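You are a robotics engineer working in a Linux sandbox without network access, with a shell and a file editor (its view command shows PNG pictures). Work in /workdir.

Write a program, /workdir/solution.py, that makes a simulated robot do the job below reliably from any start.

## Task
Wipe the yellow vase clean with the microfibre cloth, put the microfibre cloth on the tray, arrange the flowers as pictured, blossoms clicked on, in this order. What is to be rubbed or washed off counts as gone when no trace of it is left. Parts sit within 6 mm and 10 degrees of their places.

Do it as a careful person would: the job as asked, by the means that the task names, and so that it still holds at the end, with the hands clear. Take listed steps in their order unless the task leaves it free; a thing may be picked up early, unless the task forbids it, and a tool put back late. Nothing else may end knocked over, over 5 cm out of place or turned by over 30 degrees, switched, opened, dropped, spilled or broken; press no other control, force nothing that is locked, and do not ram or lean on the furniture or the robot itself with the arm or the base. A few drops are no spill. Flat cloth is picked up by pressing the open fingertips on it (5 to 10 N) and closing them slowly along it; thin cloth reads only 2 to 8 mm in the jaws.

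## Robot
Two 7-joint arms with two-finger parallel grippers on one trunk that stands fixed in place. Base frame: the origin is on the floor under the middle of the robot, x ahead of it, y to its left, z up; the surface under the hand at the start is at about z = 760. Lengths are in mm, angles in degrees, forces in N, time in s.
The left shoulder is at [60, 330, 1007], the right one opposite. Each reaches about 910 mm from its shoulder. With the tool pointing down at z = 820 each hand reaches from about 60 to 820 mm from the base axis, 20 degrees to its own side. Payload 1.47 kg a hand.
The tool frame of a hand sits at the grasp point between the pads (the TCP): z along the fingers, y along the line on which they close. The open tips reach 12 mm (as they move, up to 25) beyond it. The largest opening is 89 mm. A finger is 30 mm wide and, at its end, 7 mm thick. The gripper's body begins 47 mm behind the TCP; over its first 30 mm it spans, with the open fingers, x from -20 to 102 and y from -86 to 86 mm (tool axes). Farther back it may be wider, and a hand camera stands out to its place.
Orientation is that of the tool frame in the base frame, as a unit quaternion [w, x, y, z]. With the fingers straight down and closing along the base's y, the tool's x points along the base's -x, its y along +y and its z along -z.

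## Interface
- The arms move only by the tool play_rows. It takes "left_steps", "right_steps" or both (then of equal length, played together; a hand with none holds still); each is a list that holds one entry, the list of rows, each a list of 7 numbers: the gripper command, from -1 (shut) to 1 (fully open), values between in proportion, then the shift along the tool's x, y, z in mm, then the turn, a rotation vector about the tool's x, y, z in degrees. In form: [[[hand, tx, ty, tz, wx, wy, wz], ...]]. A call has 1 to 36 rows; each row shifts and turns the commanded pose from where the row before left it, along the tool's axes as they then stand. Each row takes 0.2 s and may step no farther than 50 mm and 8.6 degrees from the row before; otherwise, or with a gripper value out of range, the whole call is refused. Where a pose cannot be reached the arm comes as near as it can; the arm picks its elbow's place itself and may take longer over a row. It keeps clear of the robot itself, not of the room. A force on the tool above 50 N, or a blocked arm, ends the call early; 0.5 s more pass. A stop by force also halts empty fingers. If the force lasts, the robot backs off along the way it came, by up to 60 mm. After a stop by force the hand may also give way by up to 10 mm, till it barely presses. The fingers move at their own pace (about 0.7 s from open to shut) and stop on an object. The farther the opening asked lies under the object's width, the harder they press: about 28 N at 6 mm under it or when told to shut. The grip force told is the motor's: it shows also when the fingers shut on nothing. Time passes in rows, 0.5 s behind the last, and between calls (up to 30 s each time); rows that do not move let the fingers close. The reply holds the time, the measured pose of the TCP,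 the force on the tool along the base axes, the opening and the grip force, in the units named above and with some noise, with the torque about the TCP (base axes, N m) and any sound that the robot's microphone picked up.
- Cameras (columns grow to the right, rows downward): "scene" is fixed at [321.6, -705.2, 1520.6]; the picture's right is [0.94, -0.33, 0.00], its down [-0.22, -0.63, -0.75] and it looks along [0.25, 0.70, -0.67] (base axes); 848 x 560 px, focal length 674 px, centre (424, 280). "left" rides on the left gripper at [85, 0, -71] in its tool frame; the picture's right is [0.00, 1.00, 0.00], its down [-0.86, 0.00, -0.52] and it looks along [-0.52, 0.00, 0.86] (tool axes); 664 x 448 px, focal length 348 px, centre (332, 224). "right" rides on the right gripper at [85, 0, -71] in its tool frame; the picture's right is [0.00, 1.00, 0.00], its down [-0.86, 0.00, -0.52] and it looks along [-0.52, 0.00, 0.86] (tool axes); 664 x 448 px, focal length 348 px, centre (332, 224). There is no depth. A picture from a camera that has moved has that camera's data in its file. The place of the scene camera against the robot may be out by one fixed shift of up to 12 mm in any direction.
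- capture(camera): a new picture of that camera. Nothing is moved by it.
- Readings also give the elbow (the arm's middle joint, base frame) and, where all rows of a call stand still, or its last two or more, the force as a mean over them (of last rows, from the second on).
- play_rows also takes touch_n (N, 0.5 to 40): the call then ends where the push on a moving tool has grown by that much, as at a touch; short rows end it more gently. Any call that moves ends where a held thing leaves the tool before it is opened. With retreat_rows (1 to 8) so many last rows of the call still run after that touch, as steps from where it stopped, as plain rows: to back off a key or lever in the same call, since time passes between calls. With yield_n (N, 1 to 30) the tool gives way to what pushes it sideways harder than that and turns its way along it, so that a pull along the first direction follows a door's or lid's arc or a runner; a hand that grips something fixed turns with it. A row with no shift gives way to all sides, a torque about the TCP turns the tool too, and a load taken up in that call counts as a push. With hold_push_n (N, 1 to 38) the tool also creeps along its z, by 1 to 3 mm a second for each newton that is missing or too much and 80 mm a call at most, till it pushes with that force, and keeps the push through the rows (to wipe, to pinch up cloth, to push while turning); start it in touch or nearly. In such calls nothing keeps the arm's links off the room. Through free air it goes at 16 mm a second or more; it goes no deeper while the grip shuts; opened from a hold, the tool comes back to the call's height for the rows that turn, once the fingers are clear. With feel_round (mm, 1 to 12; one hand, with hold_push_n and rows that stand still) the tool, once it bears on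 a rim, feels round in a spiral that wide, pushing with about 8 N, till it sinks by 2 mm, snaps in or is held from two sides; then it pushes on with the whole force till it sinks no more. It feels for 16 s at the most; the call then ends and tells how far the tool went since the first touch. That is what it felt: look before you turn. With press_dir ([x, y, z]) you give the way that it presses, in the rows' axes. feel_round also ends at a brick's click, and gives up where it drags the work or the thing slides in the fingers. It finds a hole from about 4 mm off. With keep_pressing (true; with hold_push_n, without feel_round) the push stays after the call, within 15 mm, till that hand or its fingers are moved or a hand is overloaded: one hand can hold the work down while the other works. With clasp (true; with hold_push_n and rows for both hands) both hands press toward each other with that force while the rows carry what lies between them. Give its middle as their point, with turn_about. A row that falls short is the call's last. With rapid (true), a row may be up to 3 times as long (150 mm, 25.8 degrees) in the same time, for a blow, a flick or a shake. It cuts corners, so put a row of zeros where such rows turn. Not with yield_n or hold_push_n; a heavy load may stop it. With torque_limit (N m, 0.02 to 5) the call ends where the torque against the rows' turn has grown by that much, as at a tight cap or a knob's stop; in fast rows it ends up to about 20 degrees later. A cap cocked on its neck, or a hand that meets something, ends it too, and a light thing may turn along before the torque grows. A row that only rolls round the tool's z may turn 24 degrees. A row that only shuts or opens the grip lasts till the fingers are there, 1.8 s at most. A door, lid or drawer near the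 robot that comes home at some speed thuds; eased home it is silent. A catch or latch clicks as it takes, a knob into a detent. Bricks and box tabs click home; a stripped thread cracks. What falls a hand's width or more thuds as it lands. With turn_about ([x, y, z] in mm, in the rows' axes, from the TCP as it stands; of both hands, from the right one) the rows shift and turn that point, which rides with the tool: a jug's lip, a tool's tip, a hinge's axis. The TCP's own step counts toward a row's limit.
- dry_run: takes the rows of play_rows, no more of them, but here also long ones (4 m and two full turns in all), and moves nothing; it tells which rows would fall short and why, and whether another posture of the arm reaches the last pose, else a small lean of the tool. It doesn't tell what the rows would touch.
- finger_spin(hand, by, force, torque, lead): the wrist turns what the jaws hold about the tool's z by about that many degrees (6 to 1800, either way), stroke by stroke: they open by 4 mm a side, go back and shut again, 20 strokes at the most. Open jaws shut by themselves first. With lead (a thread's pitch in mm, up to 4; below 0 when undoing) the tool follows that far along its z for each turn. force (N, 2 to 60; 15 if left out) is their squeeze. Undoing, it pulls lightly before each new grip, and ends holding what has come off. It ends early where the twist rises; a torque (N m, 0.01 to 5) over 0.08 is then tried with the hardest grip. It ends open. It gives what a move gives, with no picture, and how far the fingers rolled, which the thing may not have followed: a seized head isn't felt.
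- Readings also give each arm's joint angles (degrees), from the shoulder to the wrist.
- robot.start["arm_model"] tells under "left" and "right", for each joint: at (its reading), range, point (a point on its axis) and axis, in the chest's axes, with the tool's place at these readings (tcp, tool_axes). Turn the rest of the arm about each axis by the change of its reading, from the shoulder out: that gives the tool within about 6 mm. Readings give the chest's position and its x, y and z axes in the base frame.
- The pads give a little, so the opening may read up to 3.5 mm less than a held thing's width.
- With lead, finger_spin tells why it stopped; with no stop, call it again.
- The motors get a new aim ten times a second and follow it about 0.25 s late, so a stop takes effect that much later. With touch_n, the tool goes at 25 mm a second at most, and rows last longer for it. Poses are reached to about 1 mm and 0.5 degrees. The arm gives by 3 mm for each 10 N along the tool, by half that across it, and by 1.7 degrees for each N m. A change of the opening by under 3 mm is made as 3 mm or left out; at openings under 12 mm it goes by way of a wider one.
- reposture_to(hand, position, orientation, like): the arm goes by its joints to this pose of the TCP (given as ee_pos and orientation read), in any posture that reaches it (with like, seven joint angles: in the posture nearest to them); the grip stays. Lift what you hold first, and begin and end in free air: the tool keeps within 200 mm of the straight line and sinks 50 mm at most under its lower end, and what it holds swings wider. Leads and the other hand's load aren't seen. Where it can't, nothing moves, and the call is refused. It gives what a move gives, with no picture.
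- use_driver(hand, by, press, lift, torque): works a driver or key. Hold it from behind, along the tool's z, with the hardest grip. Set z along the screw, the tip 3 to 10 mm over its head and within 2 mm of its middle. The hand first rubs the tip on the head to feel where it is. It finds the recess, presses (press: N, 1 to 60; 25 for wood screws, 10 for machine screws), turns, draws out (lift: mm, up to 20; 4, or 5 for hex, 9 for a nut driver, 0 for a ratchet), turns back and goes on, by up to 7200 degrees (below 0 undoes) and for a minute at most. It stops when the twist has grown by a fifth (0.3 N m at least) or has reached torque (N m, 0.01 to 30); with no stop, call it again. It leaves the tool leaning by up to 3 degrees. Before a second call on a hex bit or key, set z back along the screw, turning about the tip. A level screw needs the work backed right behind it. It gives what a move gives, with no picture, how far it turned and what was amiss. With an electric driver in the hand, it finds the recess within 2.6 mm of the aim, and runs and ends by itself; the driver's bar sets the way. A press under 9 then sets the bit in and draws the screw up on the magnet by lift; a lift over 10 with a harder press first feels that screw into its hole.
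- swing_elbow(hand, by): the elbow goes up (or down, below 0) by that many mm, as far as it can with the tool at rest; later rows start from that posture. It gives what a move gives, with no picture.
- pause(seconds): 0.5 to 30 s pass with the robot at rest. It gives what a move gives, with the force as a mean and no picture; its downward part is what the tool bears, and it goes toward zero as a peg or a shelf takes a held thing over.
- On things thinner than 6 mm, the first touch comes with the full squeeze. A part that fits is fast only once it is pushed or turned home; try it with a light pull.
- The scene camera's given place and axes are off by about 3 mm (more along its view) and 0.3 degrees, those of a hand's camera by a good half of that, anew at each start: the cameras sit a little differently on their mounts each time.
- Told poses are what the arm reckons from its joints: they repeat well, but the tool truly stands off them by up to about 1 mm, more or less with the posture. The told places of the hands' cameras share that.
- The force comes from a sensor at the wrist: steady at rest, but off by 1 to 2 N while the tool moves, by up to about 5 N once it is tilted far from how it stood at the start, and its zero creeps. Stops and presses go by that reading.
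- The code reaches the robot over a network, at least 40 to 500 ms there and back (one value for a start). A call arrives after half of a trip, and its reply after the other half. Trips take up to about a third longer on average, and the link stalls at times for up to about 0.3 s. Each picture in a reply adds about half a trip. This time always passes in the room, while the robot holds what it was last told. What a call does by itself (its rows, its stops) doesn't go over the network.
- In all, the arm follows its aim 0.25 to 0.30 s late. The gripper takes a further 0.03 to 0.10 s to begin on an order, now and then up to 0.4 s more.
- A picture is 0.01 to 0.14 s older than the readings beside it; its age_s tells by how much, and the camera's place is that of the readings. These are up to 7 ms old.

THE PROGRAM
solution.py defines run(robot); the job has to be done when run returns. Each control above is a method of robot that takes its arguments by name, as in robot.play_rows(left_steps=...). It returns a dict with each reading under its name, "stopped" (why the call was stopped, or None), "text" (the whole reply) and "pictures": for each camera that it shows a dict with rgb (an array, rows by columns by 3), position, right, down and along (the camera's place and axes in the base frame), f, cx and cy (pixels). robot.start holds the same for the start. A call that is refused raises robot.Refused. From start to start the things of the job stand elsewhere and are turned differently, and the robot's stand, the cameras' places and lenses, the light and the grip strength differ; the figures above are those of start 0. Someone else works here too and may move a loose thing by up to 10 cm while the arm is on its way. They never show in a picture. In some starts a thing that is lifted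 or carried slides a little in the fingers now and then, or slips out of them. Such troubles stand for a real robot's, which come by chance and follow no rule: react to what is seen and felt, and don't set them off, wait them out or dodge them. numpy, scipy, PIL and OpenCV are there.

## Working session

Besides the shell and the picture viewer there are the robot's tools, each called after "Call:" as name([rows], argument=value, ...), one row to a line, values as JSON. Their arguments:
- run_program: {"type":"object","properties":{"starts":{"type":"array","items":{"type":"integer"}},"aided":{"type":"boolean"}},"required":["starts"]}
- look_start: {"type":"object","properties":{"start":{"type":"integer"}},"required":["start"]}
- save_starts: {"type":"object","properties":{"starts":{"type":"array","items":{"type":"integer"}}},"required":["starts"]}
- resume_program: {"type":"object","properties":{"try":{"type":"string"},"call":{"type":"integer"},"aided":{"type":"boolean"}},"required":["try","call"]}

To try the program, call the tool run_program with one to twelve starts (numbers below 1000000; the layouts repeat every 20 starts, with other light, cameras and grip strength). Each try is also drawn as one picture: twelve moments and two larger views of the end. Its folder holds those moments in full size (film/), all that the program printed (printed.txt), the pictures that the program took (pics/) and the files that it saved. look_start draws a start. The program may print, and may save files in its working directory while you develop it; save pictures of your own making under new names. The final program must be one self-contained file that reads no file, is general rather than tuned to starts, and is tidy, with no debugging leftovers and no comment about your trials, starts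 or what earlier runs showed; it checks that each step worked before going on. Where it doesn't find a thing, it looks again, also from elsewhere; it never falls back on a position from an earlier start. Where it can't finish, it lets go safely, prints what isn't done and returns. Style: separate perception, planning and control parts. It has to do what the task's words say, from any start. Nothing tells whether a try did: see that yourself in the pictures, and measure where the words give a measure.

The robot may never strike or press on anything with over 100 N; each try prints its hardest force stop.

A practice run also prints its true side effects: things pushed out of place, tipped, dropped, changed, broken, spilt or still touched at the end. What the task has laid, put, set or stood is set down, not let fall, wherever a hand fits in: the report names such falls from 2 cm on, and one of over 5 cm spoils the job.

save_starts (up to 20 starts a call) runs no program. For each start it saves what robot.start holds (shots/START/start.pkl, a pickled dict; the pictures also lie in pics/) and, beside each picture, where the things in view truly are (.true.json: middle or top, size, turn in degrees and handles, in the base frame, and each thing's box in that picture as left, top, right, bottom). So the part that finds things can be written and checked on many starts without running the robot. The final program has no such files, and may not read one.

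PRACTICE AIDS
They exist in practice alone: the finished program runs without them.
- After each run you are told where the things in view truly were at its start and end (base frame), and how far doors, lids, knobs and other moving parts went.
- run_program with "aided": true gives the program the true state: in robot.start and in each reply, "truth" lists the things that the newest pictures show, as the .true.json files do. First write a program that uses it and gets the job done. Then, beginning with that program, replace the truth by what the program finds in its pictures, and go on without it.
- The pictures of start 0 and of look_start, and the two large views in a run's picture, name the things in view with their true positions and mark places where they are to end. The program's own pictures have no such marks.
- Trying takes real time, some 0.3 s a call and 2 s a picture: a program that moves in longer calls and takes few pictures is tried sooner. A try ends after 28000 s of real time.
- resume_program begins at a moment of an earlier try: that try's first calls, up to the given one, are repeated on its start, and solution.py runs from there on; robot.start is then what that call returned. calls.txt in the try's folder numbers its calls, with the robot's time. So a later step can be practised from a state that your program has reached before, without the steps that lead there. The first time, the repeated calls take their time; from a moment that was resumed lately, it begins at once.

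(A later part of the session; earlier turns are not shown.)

```bash
cd /workdir; wc src/*; cat src/h_job.py
```

```text
   146    574   4474 src/a_head.py
   126    971   6262 src/b_shapes.py
   681   4385  35103 src/c_see.py
   245   1511  12983 src/d_plan.py
   581   4194  34126 src/e_scene.py
   140    675   6681 src/f_arm.py
   184   1085   9918 src/g_cell.py
   570   2819  27013 src/h_job.py
  2673  16214 136560 total
# =============================================================================
# Control: wiping the vase
# =============================================================================
class Wiper:
    """Wipes the vase with one hand while the other one holds it, and lays the cloth on the tray."""

    MARK, TRACE = 40.0, 5.0  # mm2 of stain that count as a mark, and as a trace of one

    def __init__(self, cell):
        self.cell, self.clean, self.cloth_away = cell, False, False
        self.turned = 0.0   # how far the vase has been turned
        self.wiped = None   # the mark as it lay before that
        self.passes = 0

    def advance(self):
        """Do the next thing that is left of the wiping."""
        for arm in self.cell.arms.values():
            if arm.held:
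                return self.lay_cloth(arm)
        if self.clean:
            back = np.clip(wrap(VASE_FRONT - self.wiped.azimuth), -20, 20) - self.turned if self.wiped else 0.0
            return self.turn_vase(back) if abs(back) > 1 else self.check_cloth()
        mark = self.find_trace() if self.passes else self.inspect()
        self.clean = mark is None
        if mark:
            self.wiped = self.wiped or replace(mark, azimuth=mark.azimuth - self.turned)
            hold, start, wipe = self.cell.planner().wipe(mark)
            turning = wrap(wipe.facing - mark.azimuth)
            return self.turn_vase(turning) if abs(turning) > 1 else self.rub(hold, start, wipe)
        return None

    def watch_vase(self, views, azimuth):
        """Add a view of the vase from about that side, and find the vase in the views."""
        cell, scene = self.cell, self.cell.scene
        arm = cell.face(origin(scene.vase) + 75 * Z, azimuth, 45, 230)
        if arm:
            views.append(cell.look(arm, origin(scene.vase)))
            place, score = find_vase(views, origin(scene.vase))
            if score < FAINT:
                raise Lost("the vase is not where it was seen")
            scene.vase = place

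    def inspect(self):
        """Look at the vase from one side after the other till a whole mark shows; gives that mark."""
        views, mark = [], None
        for offset in (25, -25, 70, -70, 125, -125, 180):
            self.watch_vase(views, (self.wiped.azimuth + self.turned if self.wiped else 180.0) + offset)
            mark, seen = find_mark(views, self.cell.scene.vase, self.MARK)
            if mark and len(views) > 1 and covered(seen, mark):
                break
        return mark

    def find_trace(self):
        """What is left of the mark that was wiped, or None."""
        views, mark = [], replace(self.wiped, azimuth=self.wiped.azimuth + self.turned)
        for offset in (20, -20, 0, 45, -45):
            self.watch_vase(views, mark.azimuth + offset)
            trace, seen = find_mark(views, self.cell.scene.vase, self.TRACE, mark)
            if len(views) > 1 and covered(seen, mark):
                return trace
        raise Trouble("the wiped spot is not seen")

    def hold_vase(self, arm, plan):
        """Take the vase by its rim."""
        cell, scene = self.cell, self.cell.scene
        cell.travel(arm, plan.joints)
        place, score = fit([cell.look(arm, origin(scene.vase))], VASE_LOOK, scene.vase, (2, 2, 0, 0, 0, 0))
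        if score < FAINT:
            raise Lost("the vase is not where it was seen")
        tool, scene.vase = shifted(plan.tool, origin(place) - origin(scene.vase)), place
        arm.go(backed(tool, 25))
        if arm.touch(tool, 5, step=5):
            raise Lost("the hand meets the vase too soon")
        if not VASE_RIM_WIDTHS[0] < arm.grip(0) < VASE_RIM_WIDTHS[1]:
            self.let_go(arm)
            raise Lost("the vase's rim is not in the fingers")

    @staticmethod
    def let_go(arm):
        arm.grip(FULL_OPENING)
        arm.refuge = backed(arm.aim, HOVER)
        arm.go(arm.refuge)

    def turn_vase(self, turning):
        """Turn the vase where it stands."""
        cell = self.cell
        for share in (1, 0.5, 0.25):
            plan = cheapest(cell.planner().rim(side, share * turning) for side in SIDES)
            if plan:
                break
        else:
            raise Trouble("the vase cannot be turned")
        arm = cell.call(plan.side)
        arm.grip(FULL_OPENING)
        self.hold_vase(arm, plan)
        axis, start = pose(origin(cell.scene.vase)), arm.tool
        try:
            arm.go(*(axis @ turn(Z, np.linspace(0, share * turning, 11)[1:]) @ inverse(axis) @ arm.aim))
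        finally:
            self.turned += azimuth_of(carry(pose(axes=arm.tool[:3, :3] @ start[:3, :3].T), X))
            self.let_go(arm)

    def rub(self, hold, start, wipe):
        """Rub over the mark with the cloth, harder at each pass, while the other hand holds the vase."""
        cell, height = self.cell, wipe.mark.height
        hand, keeper = cell.call(start.side), cell.arms[hold.side]
        keeper.grip(FULL_OPENING)
        self.pinch_cloth(hand)
        cell.travel(hand, start.joints)
        self.hold_vase(keeper, hold)
        try:
            wipe.foot = origin(cell.scene.vase)
            hand.go(wipe.ready(), wipe.tool(0, height, 38))
            if not hand.touch(wipe.tool(0, height, 0), 3, step=5):
                raise Trouble("the cloth does not meet the vase")
            offset = dot(origin(hand.tool) - origin(wipe.tool(0, height, 0)), heading(wipe.facing, 15))
            depth, self.passes = min(3 + 2 * self.passes, 9), self.passes + 1
            if not hand.move(*wipe.strokes((-1, 0, 1), offset - depth),
                             *wipe.strokes((0.5, 1.5, -0.5, -1.5, 0), offset - depth - 2),
                             wipe.tool(0, height, offset + 20), hand.refuge):
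                raise Trouble(f"the wiping hand was stopped: {hand.stopped}")
        finally:
            cell.withdraw(hand)
            self.let_go(keeper)

    def pinch_cloth(self, arm):
        cell, scene = self.cell, self.cell.scene
        arm.grip(BY_FOLD.opening)
        for _ in range(5):
            if scene.cloth is None:
                break
            toward = unit((arm.kinematics.points[0] - scene.cloth) * (1, 1, 0))
            points = scene.cloth + np.outer((0, 12, 24), toward) + (scene.ground.height(scene.cloth) - TABLE_Z) * Z
            plan = cell.planner().cloth(arm.side, points)
            if plan is None:
                raise Trouble("the cloth is out of reach")
            cell.travel(arm, plan.joints)
            before, scene.cloth = scene.cloth, find_cloth([cell.look(arm, scene.cloth)])
            if scene.cloth is None or norm(scene.cloth - before) > 12:
                continue
            arm.go(shifted(plan.tool, 22 * Z))
            if arm.touch(shifted(plan.tool, -16 * Z), 4, step=5):
                commands = [*(2 * np.linspace(52, 4, 7) / FULL_OPENING - 1), -1]
                arm.play([[command, 0, 0, 0, 0, 0, 0] for command in commands], hold_push_n=7)
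                arm.command, arm.aim = -1.0, arm.tool
                arm.go(arm.refuge)
                if BY_FOLD.widths[0] < arm.opening < BY_FOLD.widths[1]:
                    arm.held, scene.cloth = Held(Part("cloth", pose(30 * Z)), BY_FOLD), None
                    return
            arm.go(arm.refuge, opening=BY_FOLD.opening)
        raise Lost("the cloth is not picked up")

    def lay_cloth(self, arm):
        cell, scene = self.cell, self.cell.scene
        points = carry(scene.ground.tray, np.array([(-15, 0, 5), (-30, 15, 5), (-50, 30, 5), (-75, 45, 5)], float))
        plan = cell.planner().cloth(arm.side, points)
        if plan is None:
            raise Trouble("the tray is out of reach")
        cell.travel(cell.call(arm.side), plan.joints)
        arm.go(shifted(plan.tool, 22 * Z), step=30)
        arm.touch(shifted(plan.tool, -5 * Z), 3, step=5)
        scene.cloth = origin(arm.release().place) * (1, 1, 0) + TABLE_Z * Z
        arm.go(arm.refuge)

    def check_cloth(self):
        """Make sure that the cloth lies on the tray, and pick it up if it does not."""
        cell, scene = self.cell, self.cell.scene
        arm = cell.face(origin(scene.ground.tray), 170, 65, 330)
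        scene.cloth = find_cloth([cell.look(arm)]) if arm else scene.cloth
        if scene.cloth is None:
            raise Lost("the cloth is not seen")
        self.cloth_away = (np.abs(carry(inverse(scene.ground.tray), scene.cloth))[:2]
                           < TRAY_SIZE[:2] / 2 - CLOTH_RADIUS).all()
        if not self.cloth_away:
            plan = cheapest(cell.planner().cloth(side, scene.cloth[None]) for side in SIDES)
            if plan is None:
                raise Trouble("the cloth is out of reach")
            self.pinch_cloth(cell.call(plan.side))


# =============================================================================
# Control: building the posy
# =============================================================================
class Florist:
    """Mounts the holder, the sprigs and the blossoms."""

    def __init__(self, cell):
        self.cell = cell
        self.unheard = set()  # tubes whose blossoms were pressed on without a click

    def advance(self, kind, tube):
        """Do the next thing that brings a part of that kind to its tube."""
        cell = self.cell
        arm = next((arm for arm in cell.arms.values() if arm.held), None)
        if arm is None:
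            return self.pick(kind, tube)
        if arm.held.part.kind == kind and arm.held.grip.use == "pass":
            plan = cell.planner().show(arm.side, arm.held, tube)
            if plan:
                return self.hand_over(arm, plan, tube)
        elif arm.held.part.kind == kind and arm.held.grip.use == "mount" and arm.held.misses < 3:
            plan = cell.planner().put(arm.side, arm.held, tube)
            if plan:
                cell.travel(cell.call(arm.side), plan.joints)
                return {"holder": self.seat, "sprig": self.plant}.get(kind, self.click)(arm, plan, tube)
        return self.set_down(arm)

    def pick(self, kind, tube):
        """Take up the handiest part of that kind, unless a closer look calls for another plan."""
        cell, scene = self.cell, self.cell.scene
        parts = [part for part in scene.loose if part.kind == kind]
        first = cell.planner().fetch(parts, tube) if parts else None
        if first is None:
            raise Lost(f"no {NAMES[kind]} is seen within reach")
        arm, part = cell.call(first.side), first.part
        arm.grip(first.grip.opening)
        cell.travel(arm, first.joints)
        ahead = carry(inverse(arm.aim), part.middle())[0] - 5
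        cell.relocate(cell.peek(arm, part.middle(), [(ahead, 45), (ahead, -45)]), part)
        plan = cell.planner().fetch([part], tube)
        if plan is None or plan.side != arm.side or arm.error(backed(plan.tool, HOVER)) > 80:
            return
        if plan.grip is not first.grip:
            arm.grip(plan.grip.opening)
        cell.travel(arm, plan.joints)
        look = PART_LOOKS[kind]
        if match([cell.look(arm, part.middle())], look, part.place) < 0.4 * match(part.views[-1:], look, part.place):
            return
        for other in scene.loose:  # the fingers may disturb them
            other.views = []
        scene.misses.append(plan.tool)
        self.close_in(arm, plan.tool, 1.5 * (plan.grip.name == "stem"))  # a stem is thin, so the tips graze the ground
        if plan.grip is BY_TIPS:
            return self.shove(arm, part, plan.way)
        arm.seize(part, plan.grip)
        scene.misses.pop()
        scene.loose.remove(part)
        arm.refuge = shifted(arm.aim, lift_of(part))
        arm.go(arm.refuge, step=20)

    @staticmethod
    def close_in(arm, tool, deeper=0.0):
        """Bring the fingers to the tool pose by a part, and if they can so much deeper."""
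        if arm.touch(backed(tool, -deeper), 4, step=5):
            if dot(origin(tool) - origin(arm.tool), axis_of(tool)) > 3:
                raise Trouble(f"the {arm.side} fingers meet something on their way")
            arm.move(backed(arm.aim, 1))

    @staticmethod
    def shove(arm, part, way):
        """Push the part along with the shut fingertips that stand behind it."""
        start = arm.aim
        arm.touch(shifted(start, way), 5, step=5)
        part.place, part.views = shifted(part.place, 0.8 * (origin(arm.aim) - origin(start))), []
        clear = shifted(arm.aim, -5 * unit(way))
        arm.refuge = backed(clear, HOVER)
        arm.go(clear, arm.refuge, step=20)

    def hand_over(self, giver, showing, tube):
        """Pass the sprig to the other hand, which takes it by the bud; if that fails, lay it down."""
        cell, taker = self.cell, giver.partner
        cell.park(taker)
        cell.travel(giver, showing.joints)
        taker.grip(FULL_OPENING)
        try:
            for views in cell.flanks([taker], giver.load().place, (5, 25), giver):
                sprig = find_shown(views, giver.load(), giver.held.grip, axis_of(giver.tool, 1))
                if sprig.score > SURE:
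                    break
            else:
                raise Trouble("the bud is not made out in the hand")
            giver.held.part.place = inverse(giver.tool) @ sprig.place
            planner = cell.planner()
            plan = planner.take(taker.side, sprig.place, giver.kinematics.obstacles(giver.joints, giver.held.leaving()),
                                planner.lean_costs(taker.side, "sprig", tube))
            if plan is None:  # it has to be shown in another way
                return
            taker.grip(BY_BUD.opening)
            cell.travel(taker, plan.joints)
            self.close_in(taker, plan.tool)
            taker.seize(sprig, BY_BUD)
        except Trouble:
            cell.withdraw(taker)
            self.set_down(giver)
            raise
        giver.release()
        taker.refuge, giver.refuge = taker.aim, backed(giver.aim, HOVER)
        giver.go(giver.refuge)

    def set_down(self, arm):
        """Set what the hand holds on a free spot of the table."""
        cell = self.cell
        if arm.held.part.kind in BLOSSOM_LOOKS:
            part = find_held([cell.look(arm)], arm.held.part, arm.held.grip)
            arm.held.part = part if part.score > CLEAR else arm.held.part
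        plan = cell.planner().rest(arm.side, arm.held)
        if plan is None:
            raise Trouble(f"there is no room to set the {NAMES[arm.held.part.kind]} down")
        cell.travel(cell.call(arm.side), plan.joints)
        arm.go(shifted(plan.tool, 14 * Z))
        arm.touch(shifted(plan.tool, -6 * Z), 2.5, step=3)
        cell.scene.loose.append(arm.release())
        arm.go(backed(arm.aim, 40), arm.refuge)

    def study(self, arm, target, offsets):
        """Measure how the part sits in the waiting hand; gives views of the target with that part blanked out."""
        for _ in range(3):
            views = self.cell.peek(arm, target, offsets)
            part = find_held(views, arm.held.part, arm.held.grip)
            if not has_slid(views[0], views[-1], part):
                break
        if part.score < CLEAR:
            self.set_down(arm)
            raise Trouble(f"the {NAMES[part.kind]} is not made out in the hand")
        arm.held.part = replace(part, views=views[-1:])
        return past_load(views, part)

    def aim_at(self, arm, plan, tube):
        """The tool pose that mounts the part as it now sits, or None if that is far from the planned one."""
        seats = self.cell.scene.seats(arm.held.part.kind, tube)
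        if arm.held.part.kind != "holder":
            seats = seats[0] @ turn(Z, np.arange(360.0))
        tool = nearest(seats @ inverse(arm.held.part.place), plan.tool)
        near = norm(origin(tool) - origin(plan.tool)) < 20 and norm(turn_between(tool, plan.tool)) < 10
        return tool if near else None

    def seat(self, arm, plan, tube):
        """Set the holder into the vase."""
        cell, scene = self.cell, self.cell.scene
        views = self.study(arm, origin(scene.vase) + 100 * Z, 55 * CROSS)
        place, score = strongest([fit(views, VASE_LOOK, scene.vase, (3, 3, 0, 0, 0, 0)),
                                  find_vase(views, origin(scene.vase))])
        if score < FAINT:
            raise Lost("the vase is not where it was seen")
        scene.vase = place
        tool = self.aim_at(arm, plan, tube)
        if tool is None:
            return
        arm.go(shifted(tool, 32 * Z))
        arm.touch(shifted(tool, -6 * Z), 4)
        if dot(origin(arm.tool) - origin(tool), Z) > 5:
            raise Trouble("the holder catches on the vase's rim")
        holder = arm.release()
        arm.refuge = backed(arm.aim, HOVER)
        arm.go(arm.refuge)
        holder = refit_part(cell.peek(arm, holder.middle(), 40 * CROSS[::2]), holder)
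        if holder.score < CLEAR:
            raise Lost("the holder is not seen in the vase")
        if abs(origin(holder.place)[2] - TABLE_Z - HOLDER_SEAT) > 5 or angle_between(axis_of(holder.place), Z) > 7:
            scene.loose.append(holder)
            raise Trouble("the holder does not sit straight")
        scene.put_holder(holder.place)

    def feel_in(self, arm, tool, sprig, depth, offsets, force, early=0.0):
        """Bring a peg and its hole together along the sprig's axis; gives how far they stay short of home.

        At the tool pose they are home, so deep inside each other. The sideways offsets are tried in turn.
        Pictures tell least about the line of sight, so the aim moves along that line by as much as the
        hole's rim is met early.
        """
        part, out, hold = arm.held.part, axis_of(sprig), inverse(sprig) @ tool
        sight = origin(tool @ part.place) - origin(tool @ CAMERA_IN_TOOL)
        for offset in offsets @ frame(np.zeros(3), out, axis_of(tool, 0))[:3, :2].T:
            sprig = shifted(sprig, sight * early / dot(sight, out))
            arm.go(shifted(sprig @ hold, (depth + 9) * out))
            view = self.cell.look(arm)
            if has_slid(part.views[-1], view, part):
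                break
            if part.kind != "sprig":  # each touch may tip the sprig in its tube
                sprig = find_swayed(past_load([view], part), sprig)
            home = shifted(sprig @ hold, offset)
            start = shifted(home, (depth + 5) * out)
            arm.go(start)
            met = arm.touch(shifted(home, -(5 + depth / 4) * out), force, step=force)  # a light touch needs short rows
            short = dot(origin(arm.tool) - origin(home), out)
            if met and short < depth / 2:
                return short
            arm.move(start, step=20)
            if not met:
                break
            early = (short - depth) * (abs(short - depth) < 10)
        arm.held.misses += 1
        raise Trouble(f"the {NAMES[part.kind]} does not find its seat")

    def plant(self, arm, plan, tube):
        """Stick the sprig's stem into its tube."""
        cell, scene = self.cell, self.cell.scene
        if not cell.follow_posy(self.study(arm, origin(scene.holder), 55 * CROSS), CLEAR):
            raise Lost("the holder is not where it was seen")
        tool, seat = self.aim_at(arm, plan, tube), scene.seats("sprig", tube)[0]
        if tool is None:
            return
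        self.feel_in(arm, tool, seat, SPRIG_SINKS - 1, 2.5 * (PROBES if arm.held.misses else PROBES[:2]), 3.0)
        arm.release()
        scene.sprigs[tube] = inverse(scene.holder) @ seat
        arm.refuge = backed(arm.aim, 40)
        arm.go(arm.refuge)
        self.review(arm, [tube])

    def click(self, arm, plan, tube):
        """Press the blossom onto the peg of its sprig."""
        cell, scene = self.cell, self.cell.scene
        views = self.study(arm, carry(scene.sprig(tube).place, BUD_TOP * Z), 35 * CROSS)
        if arm.held.misses or not self.follow(views, tube):
            self.seek(tube)
            cell.travel(arm, plan.joints)
        tool, sprig = self.aim_at(arm, plan, tube), scene.sprig(tube).place
        if tool is None:
            return
        arm.heard = ""
        short = self.feel_in(arm, tool, sprig, PEG_SINKS, 1.2 * PROBES, 2.0, PEG_EARLY)
        clicked = self.press_home(arm, tube, (15, 18))
        if not clicked and abs(short) > 2.2:  # it may rest beside the peg
            arm.held.misses += 1
            raise Trouble(f"the {NAMES[arm.held.part.kind]} does not click")
        arm.release()
        scene.blossoms.add(tube)
        arm.refuge = backed(arm.aim, 40)
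        arm.go(arm.refuge)
        self.review(arm, [tube])
        if not clicked:
            self.nudge(tube)

    def press_home(self, arm, tube, forces):
        """Press on the blossom with one force after the other; tells whether it has clicked."""
        scene = self.cell.scene
        # Aimed at the vase's belly, the push tips neither the holder nor the vase.
        push = origin(scene.vase) + 55 * Z - carry(scene.sprig(tube).place, BUD_TOP * Z)
        for force in forces:
            if "snap" not in arm.heard:
                arm.press(force, push)
        return "snap" in arm.heard

    def nudge(self, tube):
        """Press a blossom that has not clicked with the shut fingertips, which cannot slide on it."""
        cell = self.cell
        self.unheard.add(tube)
        plan = cheapest(cell.planner().nudge(side, tube) for side in SIDES)
        if plan:
            arm = cell.call(plan.side)
            cell.travel(arm, plan.joints)
            arm.grip(0)
            arm.heard = ""
            arm.go(backed(plan.tool, 4))
            if arm.touch(backed(plan.tool, -14), 2, step=2) and self.press_home(arm, tube, (20, 26)):
                self.unheard.remove(tube)
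            arm.go(arm.refuge)
            self.review(arm, [tube])

    def follow(self, views, tube, look=BUD_LOOK, least=SURE_OF_BUD):
        """Whether the views show the blossom of that tube in its place, or else its bud; notes how the sprig leans."""
        scene = self.cell.scene

        def find():
            seat = scene.seats("sprig", tube)[0]
            crowned = tube in scene.blossoms
            return find_crowned(views, blossom_colour(tube), seat) if crowned else find_planted(views, look, seat, least)

        place = find()
        if place is None and self.cell.follow_posy(views):
            place = find()
        if place is not None:
            scene.sprigs[tube] = inverse(scene.holder) @ place
        return place is not None

    def seek(self, tube):
        """Look from other places for what was last mounted in the tube; strike it off if it is not there."""
        cell, scene = self.cell, self.cell.scene
        arms = [arm for arm in cell.arms.values() if arm.held] or cell.arms.values()
        for views in cell.flanks(arms, scene.sprig(tube).place, (50, 70) if tube in scene.blossoms else (5, 25)):
            if self.follow(views, tube, TOP_LOOK, SURE):
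                return
        if tube in scene.blossoms:
            scene.blossoms.remove(tube)
        else:
            del scene.sprigs[tube]
        raise Lost("a flower is not seen in its place")

    def review(self, arm, tubes):
        """Make sure of what was last mounted in the tubes: from the waiting hand, and then from elsewhere."""
        target = np.mean([carry(self.cell.scene.sprig(tube).place, BUD_TOP * Z) for tube in tubes], axis=0)
        views = self.cell.peek(arm, target, 35 * CROSS[:3]) if arm else []
        for tube in tubes:
            if not (views and self.follow(views, tube)):
                self.seek(tube)


# =============================================================================
# Control: the job
# =============================================================================
class Job:
    """Takes the steps in their order, and recovers from troubles as long as there is hope."""

    def __init__(self, robot):
        self.cell = Cell(robot)
        self.wiper, self.florist = Wiper(self.cell), Florist(self.cell)
        self.lost, self.checked = True, False

    def next_step(self):
        """The name of the first step that is not done and the call that takes it further, or None."""
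        if not self.wiper.cloth_away:
            return "wiping", self.wiper.advance
        for step in self.cell.scene.steps_left():
            return step, lambda: self.mount(*step)
        return None if self.checked else ("check", self.check)

    def mount(self, kind, tube):
        scene = self.cell.scene
        idle = not any(arm.held for arm in self.cell.arms.values())
        if idle and self.cell.fresh != kind and not any(part.kind == kind and part.score > SURE for part in scene.loose):
            self.cell.survey()  # what lay over the part may be gone by now
        self.florist.advance(kind, tube)

    def check(self):
        """Look whether all still holds."""
        scene = self.cell.scene
        self.florist.review(self.cell.face(carry(scene.sprig(0).place, BUD_TOP * Z), 180, 70, 200), sorted(scene.blossoms))
        self.wiper.check_cloth()
        self.checked = self.wiper.cloth_away

    def put_down(self, arm):
        if arm.held:
            (self.wiper.lay_cloth if arm.held.grip is BY_FOLD else self.florist.set_down)(arm)

    def work(self):
        calls, troubles = collections.Counter(), collections.Counter()
        while self.next_step():
            name, advance = self.next_step()
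            calls[name] += 1
            if calls[name] > 45 or troubles[name] > 12:
                return
            try:
                for arm in self.cell.arms.values():
                    self.cell.withdraw(arm)
                if self.lost:
                    for arm in self.cell.arms.values():
                        self.put_down(arm)
                    self.cell.survey()
                    self.lost = False
                advance()
            except Trouble as trouble:
                print(f"Trouble: {trouble}.")
                self.lost |= isinstance(trouble, Lost)
                troubles[name] += 1

    def finish(self):
        """Put down whatever a hand still holds and take the hands away."""
        for arm in self.cell.arms.values():
            for _ in range(3):
                try:
                    self.cell.withdraw(arm)
                    self.put_down(arm)
                    self.cell.park(arm)
                    break
                except Trouble as trouble:
                    print(f"Trouble: {trouble}.")

    def report(self):
        scene = self.cell.scene
        left = ["wiping the vase"] * (not self.wiper.clean) + ["the cloth on the tray"] * (not self.wiper.cloth_away)
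        left += [f"mounting a {NAMES[kind]}" for kind, _ in scene.steps_left()] if scene else ["the posy"]
        left += [f"the click of a {NAMES[blossom_colour(tube)]}" for tube in self.florist.unheard]
        print("Not done: " + "; ".join(left) + "." if left else "Done.")


def run(robot):
    job = Job(robot)
    job.work()
    job.finish()
    job.report()
```

```bash
cd /workdir; cat src/g_cell.py; cat dev/cfg.py; python fv.py 2>&1 | tail -3; ls; ls runs | tail -20
```

```text
# =============================================================================
# Control: both arms in the scene
# =============================================================================
# Where each hand's camera stands for a survey, and the spot of the table that it looks at.
SURVEY = {"left": [((400, 300), (350, 280)), ((640, 260), (670, 270)), ((620, 40), (620, 40)), ((380, 60), (310, 60))],
          "right": [((340, -120), (280, -120)), ((580, -130), (580, -130)), ((570, -340), (570, -340)),
                    ((340, -340), (290, -370))]}
SURVEY_HEIGHT = 1200.0
CROSS = np.array([(0, 1), (1, 0), (0, -1), (-1, 0)], float)  # ways for a hand to step aside, along its x and y
PROBES = np.vstack([np.zeros((2, 2)), CROSS[[1, 3, 0, 2]]])   # and to try a seat


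class Cell:
    """Gets the arms about the table and keeps the scene up to date."""

    def __init__(self, robot):
        self.robot, self.scene, self.surveys = robot, None, 0
        self.fresh = None  # the kind of part that was next to be mounted at the last survey
        self.arms = {side: Arm(robot, side) for side in SIDES}
        self.arms["left"].partner, self.arms["right"].partner = self.arms["right"], self.arms["left"]

    def planner(self):
        return Planner(self.scene, {side: arm.kinematics for side, arm in self.arms.items()},
                       {side: arm.joints for side, arm in self.arms.items()})

    def reach(self, arm):
        things = self.scene.obstacles() if self.scene else UNSEEN_TABLE
        return Reach(arm.kinematics, arm.hand(), things + arm.partner.obstacles())

    def travel(self, arm, joints):
        arm.parked = False
        beyond_table = (lambda points: self.scene.ground.inside(points) < 40) if arm.held else None
        reach = self.reach(arm)
        stops = reach.path(arm.joints, joints, 25, beyond_table) or reach.path(arm.joints, joints, 10, beyond_table)
        if stops is None:
            raise Trouble(f"the {arm.side} arm finds no clear path")
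        for stop in stops:
            arm.swing(stop)

    def park(self, arm):
        if not arm.parked:
            self.travel(arm, parked(arm.kinematics, arm.side))
            arm.parked = True

    def call(self, side):
        """The arm of that side, with the other one out of its way."""
        self.park(self.arms[side].partner)
        return self.arms[side]

    def look(self, arm, target=None):
        """A view from the hand, without its fingers and without the other arm where that is before the target."""
        view = View(self.robot.capture(camera=arm.side)["pictures"][arm.side], arm.camera_offset)
        (centres,), radii = arm.partner.kinematics.balls(arm.partner.joints, hand_balls(arm.partner.opening))
        depths, limit = view.project(centres)[1], np.inf if target is None else view.project(target)[1]
        balls = np.column_stack([centres, radii])[(depths > radii) & (depths < limit)]
        return view.without([carry(view.tool, piece) for piece in finger_pieces(arm.opening)] + ball_pieces(balls))

    def peek(self, arm, target, offsets):
        """Views of the target from about these offsets of the hand, and from where it waits."""
        reach, here, views = self.reach(arm), arm.aim, []
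        least = min(12.0, reach.gap(arm.joints)[0] - 1)
        x_shares, backs, y_shares = grid((1, 0.5, 0), (0, 25, 60), (1, 0.6))
        for x, y in offsets:
            steps = np.stack([x * x_shares, y * y_shares, -backs], 1)
            stages = [here @ pose(share * steps) for share in (0.35, 0.7, 1)]
            feasible = np.isfinite(reach.rate(stages, least, arm.joints)[1]) & (norm(steps[:, :2]) > 0)
            if feasible.any():
                arm.head_for(*[here] * bool(views), stages[-1][feasible.argmax()])
                views.append(self.look(arm, target))
        arm.go(here)
        return [*views, self.look(arm, target)]

    def face(self, target, azimuth, elevation, distance):
        """Bring the camera that gets there best to see the target from about that direction; gives its arm or None."""
        plan = cheapest(self.planner().view(side, arm.hand(), target, azimuth, elevation, distance)
                        for side, arm in self.arms.items())
        if plan is None:
            return None
        arm = self.call(plan.side)
        self.travel(arm, plan.joints)
        return arm

    def flanks(self, arms, sprig, elevations, giver=None):
        """Views of the sprig's top from one of the arms, from one side after the other; giver may be holding it."""
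        others, tried = giver.obstacles() if giver else Obstacles(), []
        for _ in range(3):
            plan = cheapest(self.planner().flank(arm.side, arm.hand(), sprig, elevations, others, tried) for arm in arms)
            if plan is None:
                raise Trouble("the sprig's top cannot be looked at")
            tried.append(plan.tool)
            arm = self.arms[plan.side] if giver else self.call(plan.side)
            self.travel(arm, plan.joints)
            views = self.peek(arm, carry(sprig, BUD_TOP * Z), 55 * CROSS[:3])
            yield past_load(views, arm.held.part) if arm.held else views

    def overview(self):
        """Views of the whole table from above; each time from somewhere else."""
        shift, views = 55 * heading(130.0 * self.surveys) * (self.surveys > 0), []
        self.surveys += 1
        for side, stations in SURVEY.items():
            arm = self.call(side)
            for station, spot in stations:
                position = shift + (*station, SURVEY_HEIGHT)
                ahead = unit((position - arm.kinematics.points[0]) * (1, 1, 0)) + X
                sight = np.array([*spot, TABLE_Z]) + shift - position
                tools = shifted(frame(position, sight, np.cross(sight, ahead)) @ inverse(CAMERA_IN_TOOL), along(0, 40))
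                joints, strain = self.reach(arm).rate([tools], 20)
                if np.isfinite(strain).any():
                    self.travel(arm, joints[np.isfinite(strain).argmax()])
                    views.append(self.look(arm))
        return views

    def survey(self):
        """Look over the table and find all that is not mounted yet."""
        views = self.overview()
        scene = self.scene or Scene(None, None)
        scene.ground = Ground.find(views, scene.ground)
        if scene.holder is None:
            place, score = find_vase(views)
            if score < CLEAR:
                raise Trouble("the vase is not seen")
            scene.vase = place
        else:
            self.follow_posy(views)
        scene.cloth, scene.loose, self.scene = find_cloth(views), [], scene
        kinds = [kind for kind, _ in scene.steps_left()]
        self.fresh = next(iter(kinds), None)
        for kind in dict.fromkeys(kinds):
            found = find_parts(blanked(views, scene.covers(kind)), kind, scene.spots_for(kind, 4),
                               kinds.count(kind) + {"holder": 0, "white": 2}.get(kind, 1))
            scene.loose += map(scene.ground.settle, found)
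            views = blanked(views, part_pieces(found[:kinds.count(kind)]))

    def follow_posy(self, views, least=SURE):
        """Find the holder in the vase anew; tells whether it was found. A small shift counts from that agreement on."""
        scene = self.scene

        def near(holder):
            flowers = part_pieces(replace(scene, holder=holder).flowers())
            return track(blanked(views, flowers), HOLDER_LOOK, holder, (2.5, 2.5, 1, 0, 0, 3), 25)

        place, score = near(scene.holder)
        if score < SURE:
            for part in find_parts(views, "holder", spots(4, origin(scene.vase), 130) + HOLDER_SEAT * Z, 1):
                seat = origin(part.place) * (1, 1, 0) + origin(scene.holder) * Z
                other = near(nearest(frame(seat, Z, axis_of(part.place, 0)) @ turn(Z, (0, 90, 180, 270)), scene.holder))
                place, score = other if other[1] > score + 0.1 else (place, score)
        if score > (CLEAR if norm(origin(place) - origin(scene.holder)) > 10 else least):
            scene.put_holder(place)
        return score > CLEAR

    def relocate(self, views, part):
        """Find the loose part anew in close views, at its place or nearby."""
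        scene = self.scene
        others = [other for other in scene.loose if other is not part and other.score > CLEAR
                  and norm(other.middle() - part.middle()) > 15]
        stand, score = fit(views, STAND_LOOK, scene.ground.stand, (4, 4, 0, 0, 0, 1.5))
        if score > SURE:
            scene.ground.stand = stand
        views = blanked(views, scene.covers(part.kind) + part_pieces(others))
        stayed = refit_part(views, part)
        for radius in (24, 132):
            found = find_parts(views, part.kind, scene.spots_for(part.kind, 3, part.middle(), radius), 1)
            best = max([stayed, *found], key=lambda candidate: candidate.score)
            if best.score > CLEAR:
                break
        else:
            scene.loose.remove(part)
            raise (Lost if part.score > CLEAR else Trouble)(f"the {NAMES[part.kind]} is not where it was seen")
        if part.views and stayed.score > max(CLEAR, best.score - 0.08):  # the earlier close views still hold
            views = part.views + views
            best = refit_part(views, part)
        by_buds = (find_standing(views, guess.place, scene.ground) for guess in (part, best) if guess.is_standing_sprig())
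        best = next((sprig for sprig in by_buds if sprig.score > SURE_OF_BUD), best)
        part.place, part.score, part.views = scene.ground.settle(best).place, best.score, views[-9:]

    @staticmethod
    def withdraw(arm):
        """Draw the hand back to where it last was in free air."""
        if arm.error(arm.refuge) > 5:
            arm.aim = arm.tool
            arm.move(arm.refuge, step=20, opening=None if arm.held else max(arm.opening, 14))


MAX_TROUBLE=12
NO_WIPE=lambda s:100<=s<1000
NO_FLOWERS=lambda s:s<100
python3.13: can't open file '/workdir/fv.py': [Errno 2] No such file or directory
__pycache__
dev
pics
runs
shots
solution.py
src
src_bak1
src_bak2
src_bak3
src_bak4
src_bak5
src_bak6
src_bak7
start0
v
022_start1007
022_start1009
022_start1011
022_start1014
023_start1000
023_start1002
023_start1010
023_start1013
023_start1015
023_start1017
023_start1019
023_start1023
023_start1027
023_start1029
024_start110
024_start112
024_start113
024_start505
024_start515
024_start517
```

```bash
cd /workdir; head -60 runs/024_start515/log.txt | cut -c1-220
```

```text
   0.0     0 SURVEY
   3.9     8    #1 repo r [170.0, -580.0, 1150.1] F [-0.2, 0.3, 0.5] w 88.8 q [-65, -36, -1, 119, 0, 98, 1]   
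   7.5    15    #2 repo l [352.3, 297.0, 1100.0] F [0.5, 0.3, -0.4] w 88.8 q [6, -58, 0, 147, 1, 66, 4]   
   7.5    17    #3 shot 0 left
   9.4    20    #4 repo l [610.9, 264.3, 1093.0] F [0.1, 1.0, 0.1] w 88.8 q [6, -9, 2, 120, -6, 35, 8]   
   9.4    21    #5 shot 1 left
  11.0    23    #6 repo l [584.5, 47.5, 1095.4] F [0.4, 0.4, -0.2] w 88.8 q [16, 1, 15, 107, -13, 43, 25]   
  11.0    24    #7 shot 2 left
  12.7    27    #8 repo l [329.8, 72.6, 1101.8] F [0.2, 0.1, -0.2] w 88.8 q [43, -38, 4, 136, -6, 61, 29]   
  12.7    28    #9 shot 3 left
  14.7    31    #10 repo l [343.9, 391.8, 1125.4] F [0.4, 0.0, 0.0] w 88.8 q [-11, -44, 2, 131, -3, 83, 15]   
  16.6    33    #11 repo l [137.3, 507.1, 1149.8] F [0.4, 0.0, -0.2] w 88.8 q [-66, -51, 0, 126, 0, 105, 0]   
  17.7    35    #12 repo l [170.2, 580.8, 1149.8] F [0.8, 0.1, -0.4] w 88.8 q [-65, -36, -1, 118, 0, 98, 1]   
  20.6    38    #13 repo r [292.0, -131.5, 1101.3] F [0.0, 0.1, 0.3] w 88.8 q [41, -53, 3, 144, -6, 67, 27]   
  20.6    39    #14 shot 4 right
  22.5    42    #15 repo r [544.7, -136.6, 1095.8] F [0.1, 0.0, 0.3] w 88.8 q [23, -13, 1, 122, -10, 42, 19]   
  22.5    43    #16 shot 5 right
  23.9    46    #17 repo r [533.7, -340.3, 1095.1] F [0.2, 0.3, 0.0] w 88.8 q [-1, -24, 0, 131, 0, 41, -1]   
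  23.9    48    #18 shot 6 right
  25.7    50    #19 repo r [292.0, -346.1, 1100.3] F [0.3, 0.1, 0.4] w 88.8 q [-2, -72, 1, 151, -3, 76, -2]   
  25.7    51    #20 shot 7 right
  25.7   101   survey -> ho 0.61 sp 0.65 sp 0.60 sp 0.66 sp 0.63 sp 0.40 wh 0.61 wh 0.27 wh 0.25 pi 0.62 pi 0.55 pi 0.49 pi 0.38
  25.7   101 PICK holder None
  25.7   101   pick -> l tube36 c1.6 [219, -313, 826] t22 a20
  54.4   154    #21 repo r [169.3, -580.1, 1150.4] F [-0.1, 0.1, 0.0] w 88.8 q [-65, -36, -1, 118, 0, 98, 0]   
  55.6   158    #22 play l [169.8, 579.9, 1149.9] F [0.1, 0.1, -0.3] w 35.6 q [-65, -36, -1, 119, 0, 98, 1]   
  57.0   161    #23 repo l [247.6, 458.4, 1210.2] F [0.2, 0.0, -0.6] w 35.6 q [-60, -41, 12, 109, 8, 111, 18]   
  59.1   166    #24 repo l [517.5, 184.9, 1128.7] F [0.3, 0.0, -0.3] w 35.6 q [-3, 1, 14, 90, 14, 89, 50]   
  61.9   172    #25 repo l [240.4, -304.9, 882.2] F [0.0, 0.1, -0.3] w 35.6 q [63, 43, 6, 71, 19, 68, 82]   
  64.0   179    #26 play l [258.8, -346.6, 881.9] F [0.1, 0.2, 0.1] w 35.6 q [64, 58, 6, 46, 17, 78, 86]   
  64.0   181    #27 shot 8 left
  65.7   186    #28 play l [233.6, -259.2, 904.9] F [-0.2, 0.1, 0.0] w 35.6 q [61, 32, 7, 86, 20, 65, 80]   
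  65.7   188    #29 shot 9 left
  66.8   190    #30 play l [238.8, -305.1, 882.2] F [0.1, -0.2, 0.3] w 35.6 q [63, 43, 7, 71, 18, 67, 82]   
  66.8   191    #31 shot 10 left
  66.8   192   relocate -> fit0 holder 0.63 [ 212. -313.  789.] err [1.4 1.8 0.5] tilt 1/0
  66.8   192   pick -> l tube36 c1.2 [218, -311, 825] t21 a20
  68.5   194    #32 repo l [237.8, -302.3, 881.7] F [0.0, 0.2, -0.3] w 35.6 q [63, 42, 7, 74, 18, 65, 84]   
  68.5   197    #33 shot 11 left
  71.8   205    #34 play l [217.4, -310.6, 826.0] F [0.1, 0.4, 0.4] w 35.6 q [65, 46, 7, 77, 19, 58, 83] {'touch_n': 4}  
  71.8   205   touch -> False 0.86 
  72.9   208    #35 play l [217.7, -310.5, 826.1] F [0.0, 0.6, 0.1] w 13.2 q [65, 46, 7, 77, 19, 58, 83]   
  72.9   208   seize -> left tube 13.2
  74.1   213    #36 play l [217.6, -310.5, 885.7] F [-0.2, 0.3, -0.5] w 13.2 q [65, 42, 7, 74, 18, 65, 86]   
  75.9   222    #37 repo l [391.5, -29.1, 1018.0] F [-0.3, 0.6, -0.5] w 13.2 q [39, 15, 3, 89, 12, 92, 40]   
  75.9   222 SEAT None l  c0.2 [392, -29, 948] t20 
  76.9   226    #38 play l [391.5, -83.8, 1018.2] F [0.3, 0.4, -0.4] w 13.2 q [41, 23, 4, 78, 12, 94, 45]   
  76.9   229    #39 shot 12 left
  78.6   233    #40 play l [443.3, -27.7, 998.6] F [-0.3, 0.3, -0.2] w 13.2 q [36, 24, 2, 80, 11, 93, 37]   
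  78.6   235    #41 shot 13 left
  80.2   241    #42 play l [390.8, 26.8, 1018.3] F [0.0, 0.0, -0.3] w 13.2 q [35, 8, 2, 98, 11, 91, 35]   
  80.2   244    #43 shot 14 left
  81.7   249    #44 play l [340.1, -28.8, 1035.9] F [0.3, 0.3, -0.5] w 13.2 q [39, 7, 6, 96, 13, 91, 44]   
  81.7   251    #45 shot 15 left
  83.0   255    #46 play l [391.6, -28.4, 1017.9] F [-0.1, 0.1, -0.7] w 13.2 q [37, 15, 4, 89, 12, 92, 40]   
  83.0   256    #47 shot 16 left
  83.0   257   fit1 find_held Pholder 5@16 0.55 d [-5.7, -0.8, 1.8] [1.1, -0.8, -0.1] err [ 1.  -0.1  0.2] tilt 8/1
  83.0   257   fit2 seat VASE_LOOK 5@16 0.49 d [3.7, 0.2, 0.0] [3.7, 0.2, 0.0] err [ 7.  -1.8  0. ] tilt 0/0
  85.8   265    #48 play l [393.7, -28.8, 979.9] F [0.1, 0.3, -0.7] w 13.2 q [39, 10, 5, 101, 7, 78, 42]   
  87.5   271    #49 play l [394.1, -29.1, 968.3] F [0.3, 0.5, 0.9] w 13.2 q [39, 11, 5, 102, 7, 76, 42] {'touch_n': 4}  stopped in row 6 (left hand): the force on the tool changed by as much as was asked; the c
```

```bash
cd /workdir; grep -E "fit.* seat|PRINT|touch ->|SEAT|find_held Pholder" runs/024_start515/log.txt | awk '$1<200' | cut -c1-200; python dev/fv.py 024 515 2 110 2; grep -n "VASE" src/b_shapes.py src/c_see.py
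```

```text
  71.8   205   touch -> False 0.86 
  75.9   222 SEAT None l  c0.2 [392, -29, 948] t20 
  83.0   257   fit1 find_held Pholder 5@16 0.55 d [-5.7, -0.8, 1.8] [1.1, -0.8, -0.1] err [ 1.  -0.1  0.2] tilt 8/1
  83.0   257   fit2 seat VASE_LOOK 5@16 0.49 d [3.7, 0.2, 0.0] [3.7, 0.2, 0.0] err [ 7.  -1.8  0. ] tilt 0/0
  87.5   271   touch -> True 25.94 
  87.5   271 PRINT Trouble: the holder catches on the vase's rim.
  89.9   279 SEAT None l  c0.0 [394, -29, 948] t12 
  97.6   318   fit3 find_held Pholder 5@21 0.54 d [2.1, -0.2, -1.0] [-0.1, -0.3, -0.5] err [0.9 1.2 0.7] tilt 3/13
  97.6   319   fit4 seat VASE_LOOK 5@21 0.51 d [-0.2, 0.6, 0.0] [-0.2, 0.6, 0.0] err [ 8.4 -0.8  0. ] tilt 0/0
 102.3   335   touch -> True 24.67 
 102.3   335 PRINT Trouble: the holder catches on the vase's rim.
 104.5   342 SEAT None l  c0.0 [394, -28, 948] t15 
 111.8   371   fit5 find_held Pholder 5@26 0.49 d [1.7, 0.9, -0.6] [-0.7, 0.9, 0.1] err [-0.3 -0.5  0.3] tilt 3/14
 111.8   371   fit6 seat VASE_LOOK 5@26 0.47 d [0.5, -0.3, 0.0] [0.5, -0.3, 0.0] err [ 8.8 -0.9  0. ] tilt 0/0
 115.8   382   touch -> True 25.76 
 115.8   382 PRINT Trouble: the holder catches on the vase's rim.
 118.8   392 SEAT None l  c0.0 [396, -27, 947] t17 
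 126.0   424   fit7 find_held Pholder 5@31 0.44 d [1.6, -0.5, -1.1] [-0.0, -0.2, -0.6] err [-0.5 -0.2  0.7] tilt 2/13
 126.0   424   fit8 seat VASE_LOOK 5@31 0.48 d [0.3, 0.3, 0.0] [0.3, 0.3, 0.0] err [ 9.2 -0.4  0. ] tilt 0/0
 129.9   435   touch -> True 26.25 
 129.9   435 PRINT Trouble: the holder catches on the vase's rim.
 132.2   441 SEAT None l  c0.0 [397, -27, 947] t19 
 139.3   464   fit9 find_held Pholder 5@36 0.48 d [10.7, 0.2, -4.5] [0.5, -0.4, 0.4] err [4.8 1.1 0.9] tilt 13/12
 139.3   464   fit10 seat VASE_LOOK 5@36 0.45 d [0.8, 0.2, 0.0] [0.8, 0.2, 0.0] err [ 9.8 -0.2  0. ] tilt 0/0
 141.7   469 SEAT None l  c0.1 [400, -26, 946] t32 
 148.8   503   fit11 find_held Pholder 5@41 0.51 d [-0.5, 0.5, 0.2] [-0.4, 0.0, 0.2] err [ 4.5  0.8 -0.5] tilt 1/1
 148.8   503   fit12 seat VASE_LOOK 5@41 0.22 d [-0.0, 1.4, 0.0] [-0.0, 1.4, 0.0] err [9.5 1.7 0. ] tilt 0/0
 153.5   517   touch -> True 6.37 
 158.5   533   fit13 seat Pholder 3@44 0.51 d [-3.6, 0.8, -1.3] [-5.4, 0.7, -1.3] err [ 3.7  0.2 -1. ] tilt 2/0
 183.2   587   touch -> False 0.25 
 185.4   593   touch -> False 0.6 
src/b_shapes.py:6:VASE_HEIGHTS = (0, 10, 25, 45, 60, 75, 90, 105, 120, 130, 144)
src/b_shapes.py:7:VASE_RADII = (28, 38, 47, 51.5, 50, 46, 40, 34, 31, 31.5, 36)
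src/b_shapes.py:8:VASE_RIM_WIDTHS = (62, 80)
src/b_shapes.py:12:VASE_FRONT = 174.0           # ... of a vase whose marked side has this azimuth
src/b_shapes.py:124:    return np.interp(height, VASE_HEIGHTS, VASE_RADII)
src/c_see.py:300:VASE_THROAT = Cue("light", ring(32, 137), ring(12, 120), 0.5)  # dark within the light rim
src/c_see.py:301:VASE_LOOK = Look("yellow", [np.vstack([ring(r, h, 32) for r, h in zip(VASE_RADII[i:j], VASE_HEIGHTS[i:j])])
src/c_see.py:302:                            for i, j in ((0, 7), (6, 9), (8, 11))], [VASE_THROAT], reach=20)
src/c_see.py:398:    cues = [Cue("yellow", ring(28, 55, 12), ring(85, 10, 12)), replace(VASE_THROAT, weight=1.5)]
src/c_see.py:400:    place, _ = best_fit(views, VASE_LOOK, starts, (10, 10, 0, 0, 0, 0), widths=(10, 8, 6, 4, 3, 2), stiffness=0.002)
src/c_see.py:401:    return fit(views, VASE_LOOK, place, (2, 2, 0, 0, 0, 0), widths=(2, 2, 1.5, 1.5, 1.5))
src/c_see.py:663:        at_rim = points - origin(vase) + sight * ((VASE_HEIGHTS[-1] - heights) / sight[:, 2])[:, None]
src/c_see.py:664:        facing = dot(unit(sight), heading(azimuths, slope)) * (norm(at_rim[:, :2]) > VASE_RADII[-1] + 5)
```

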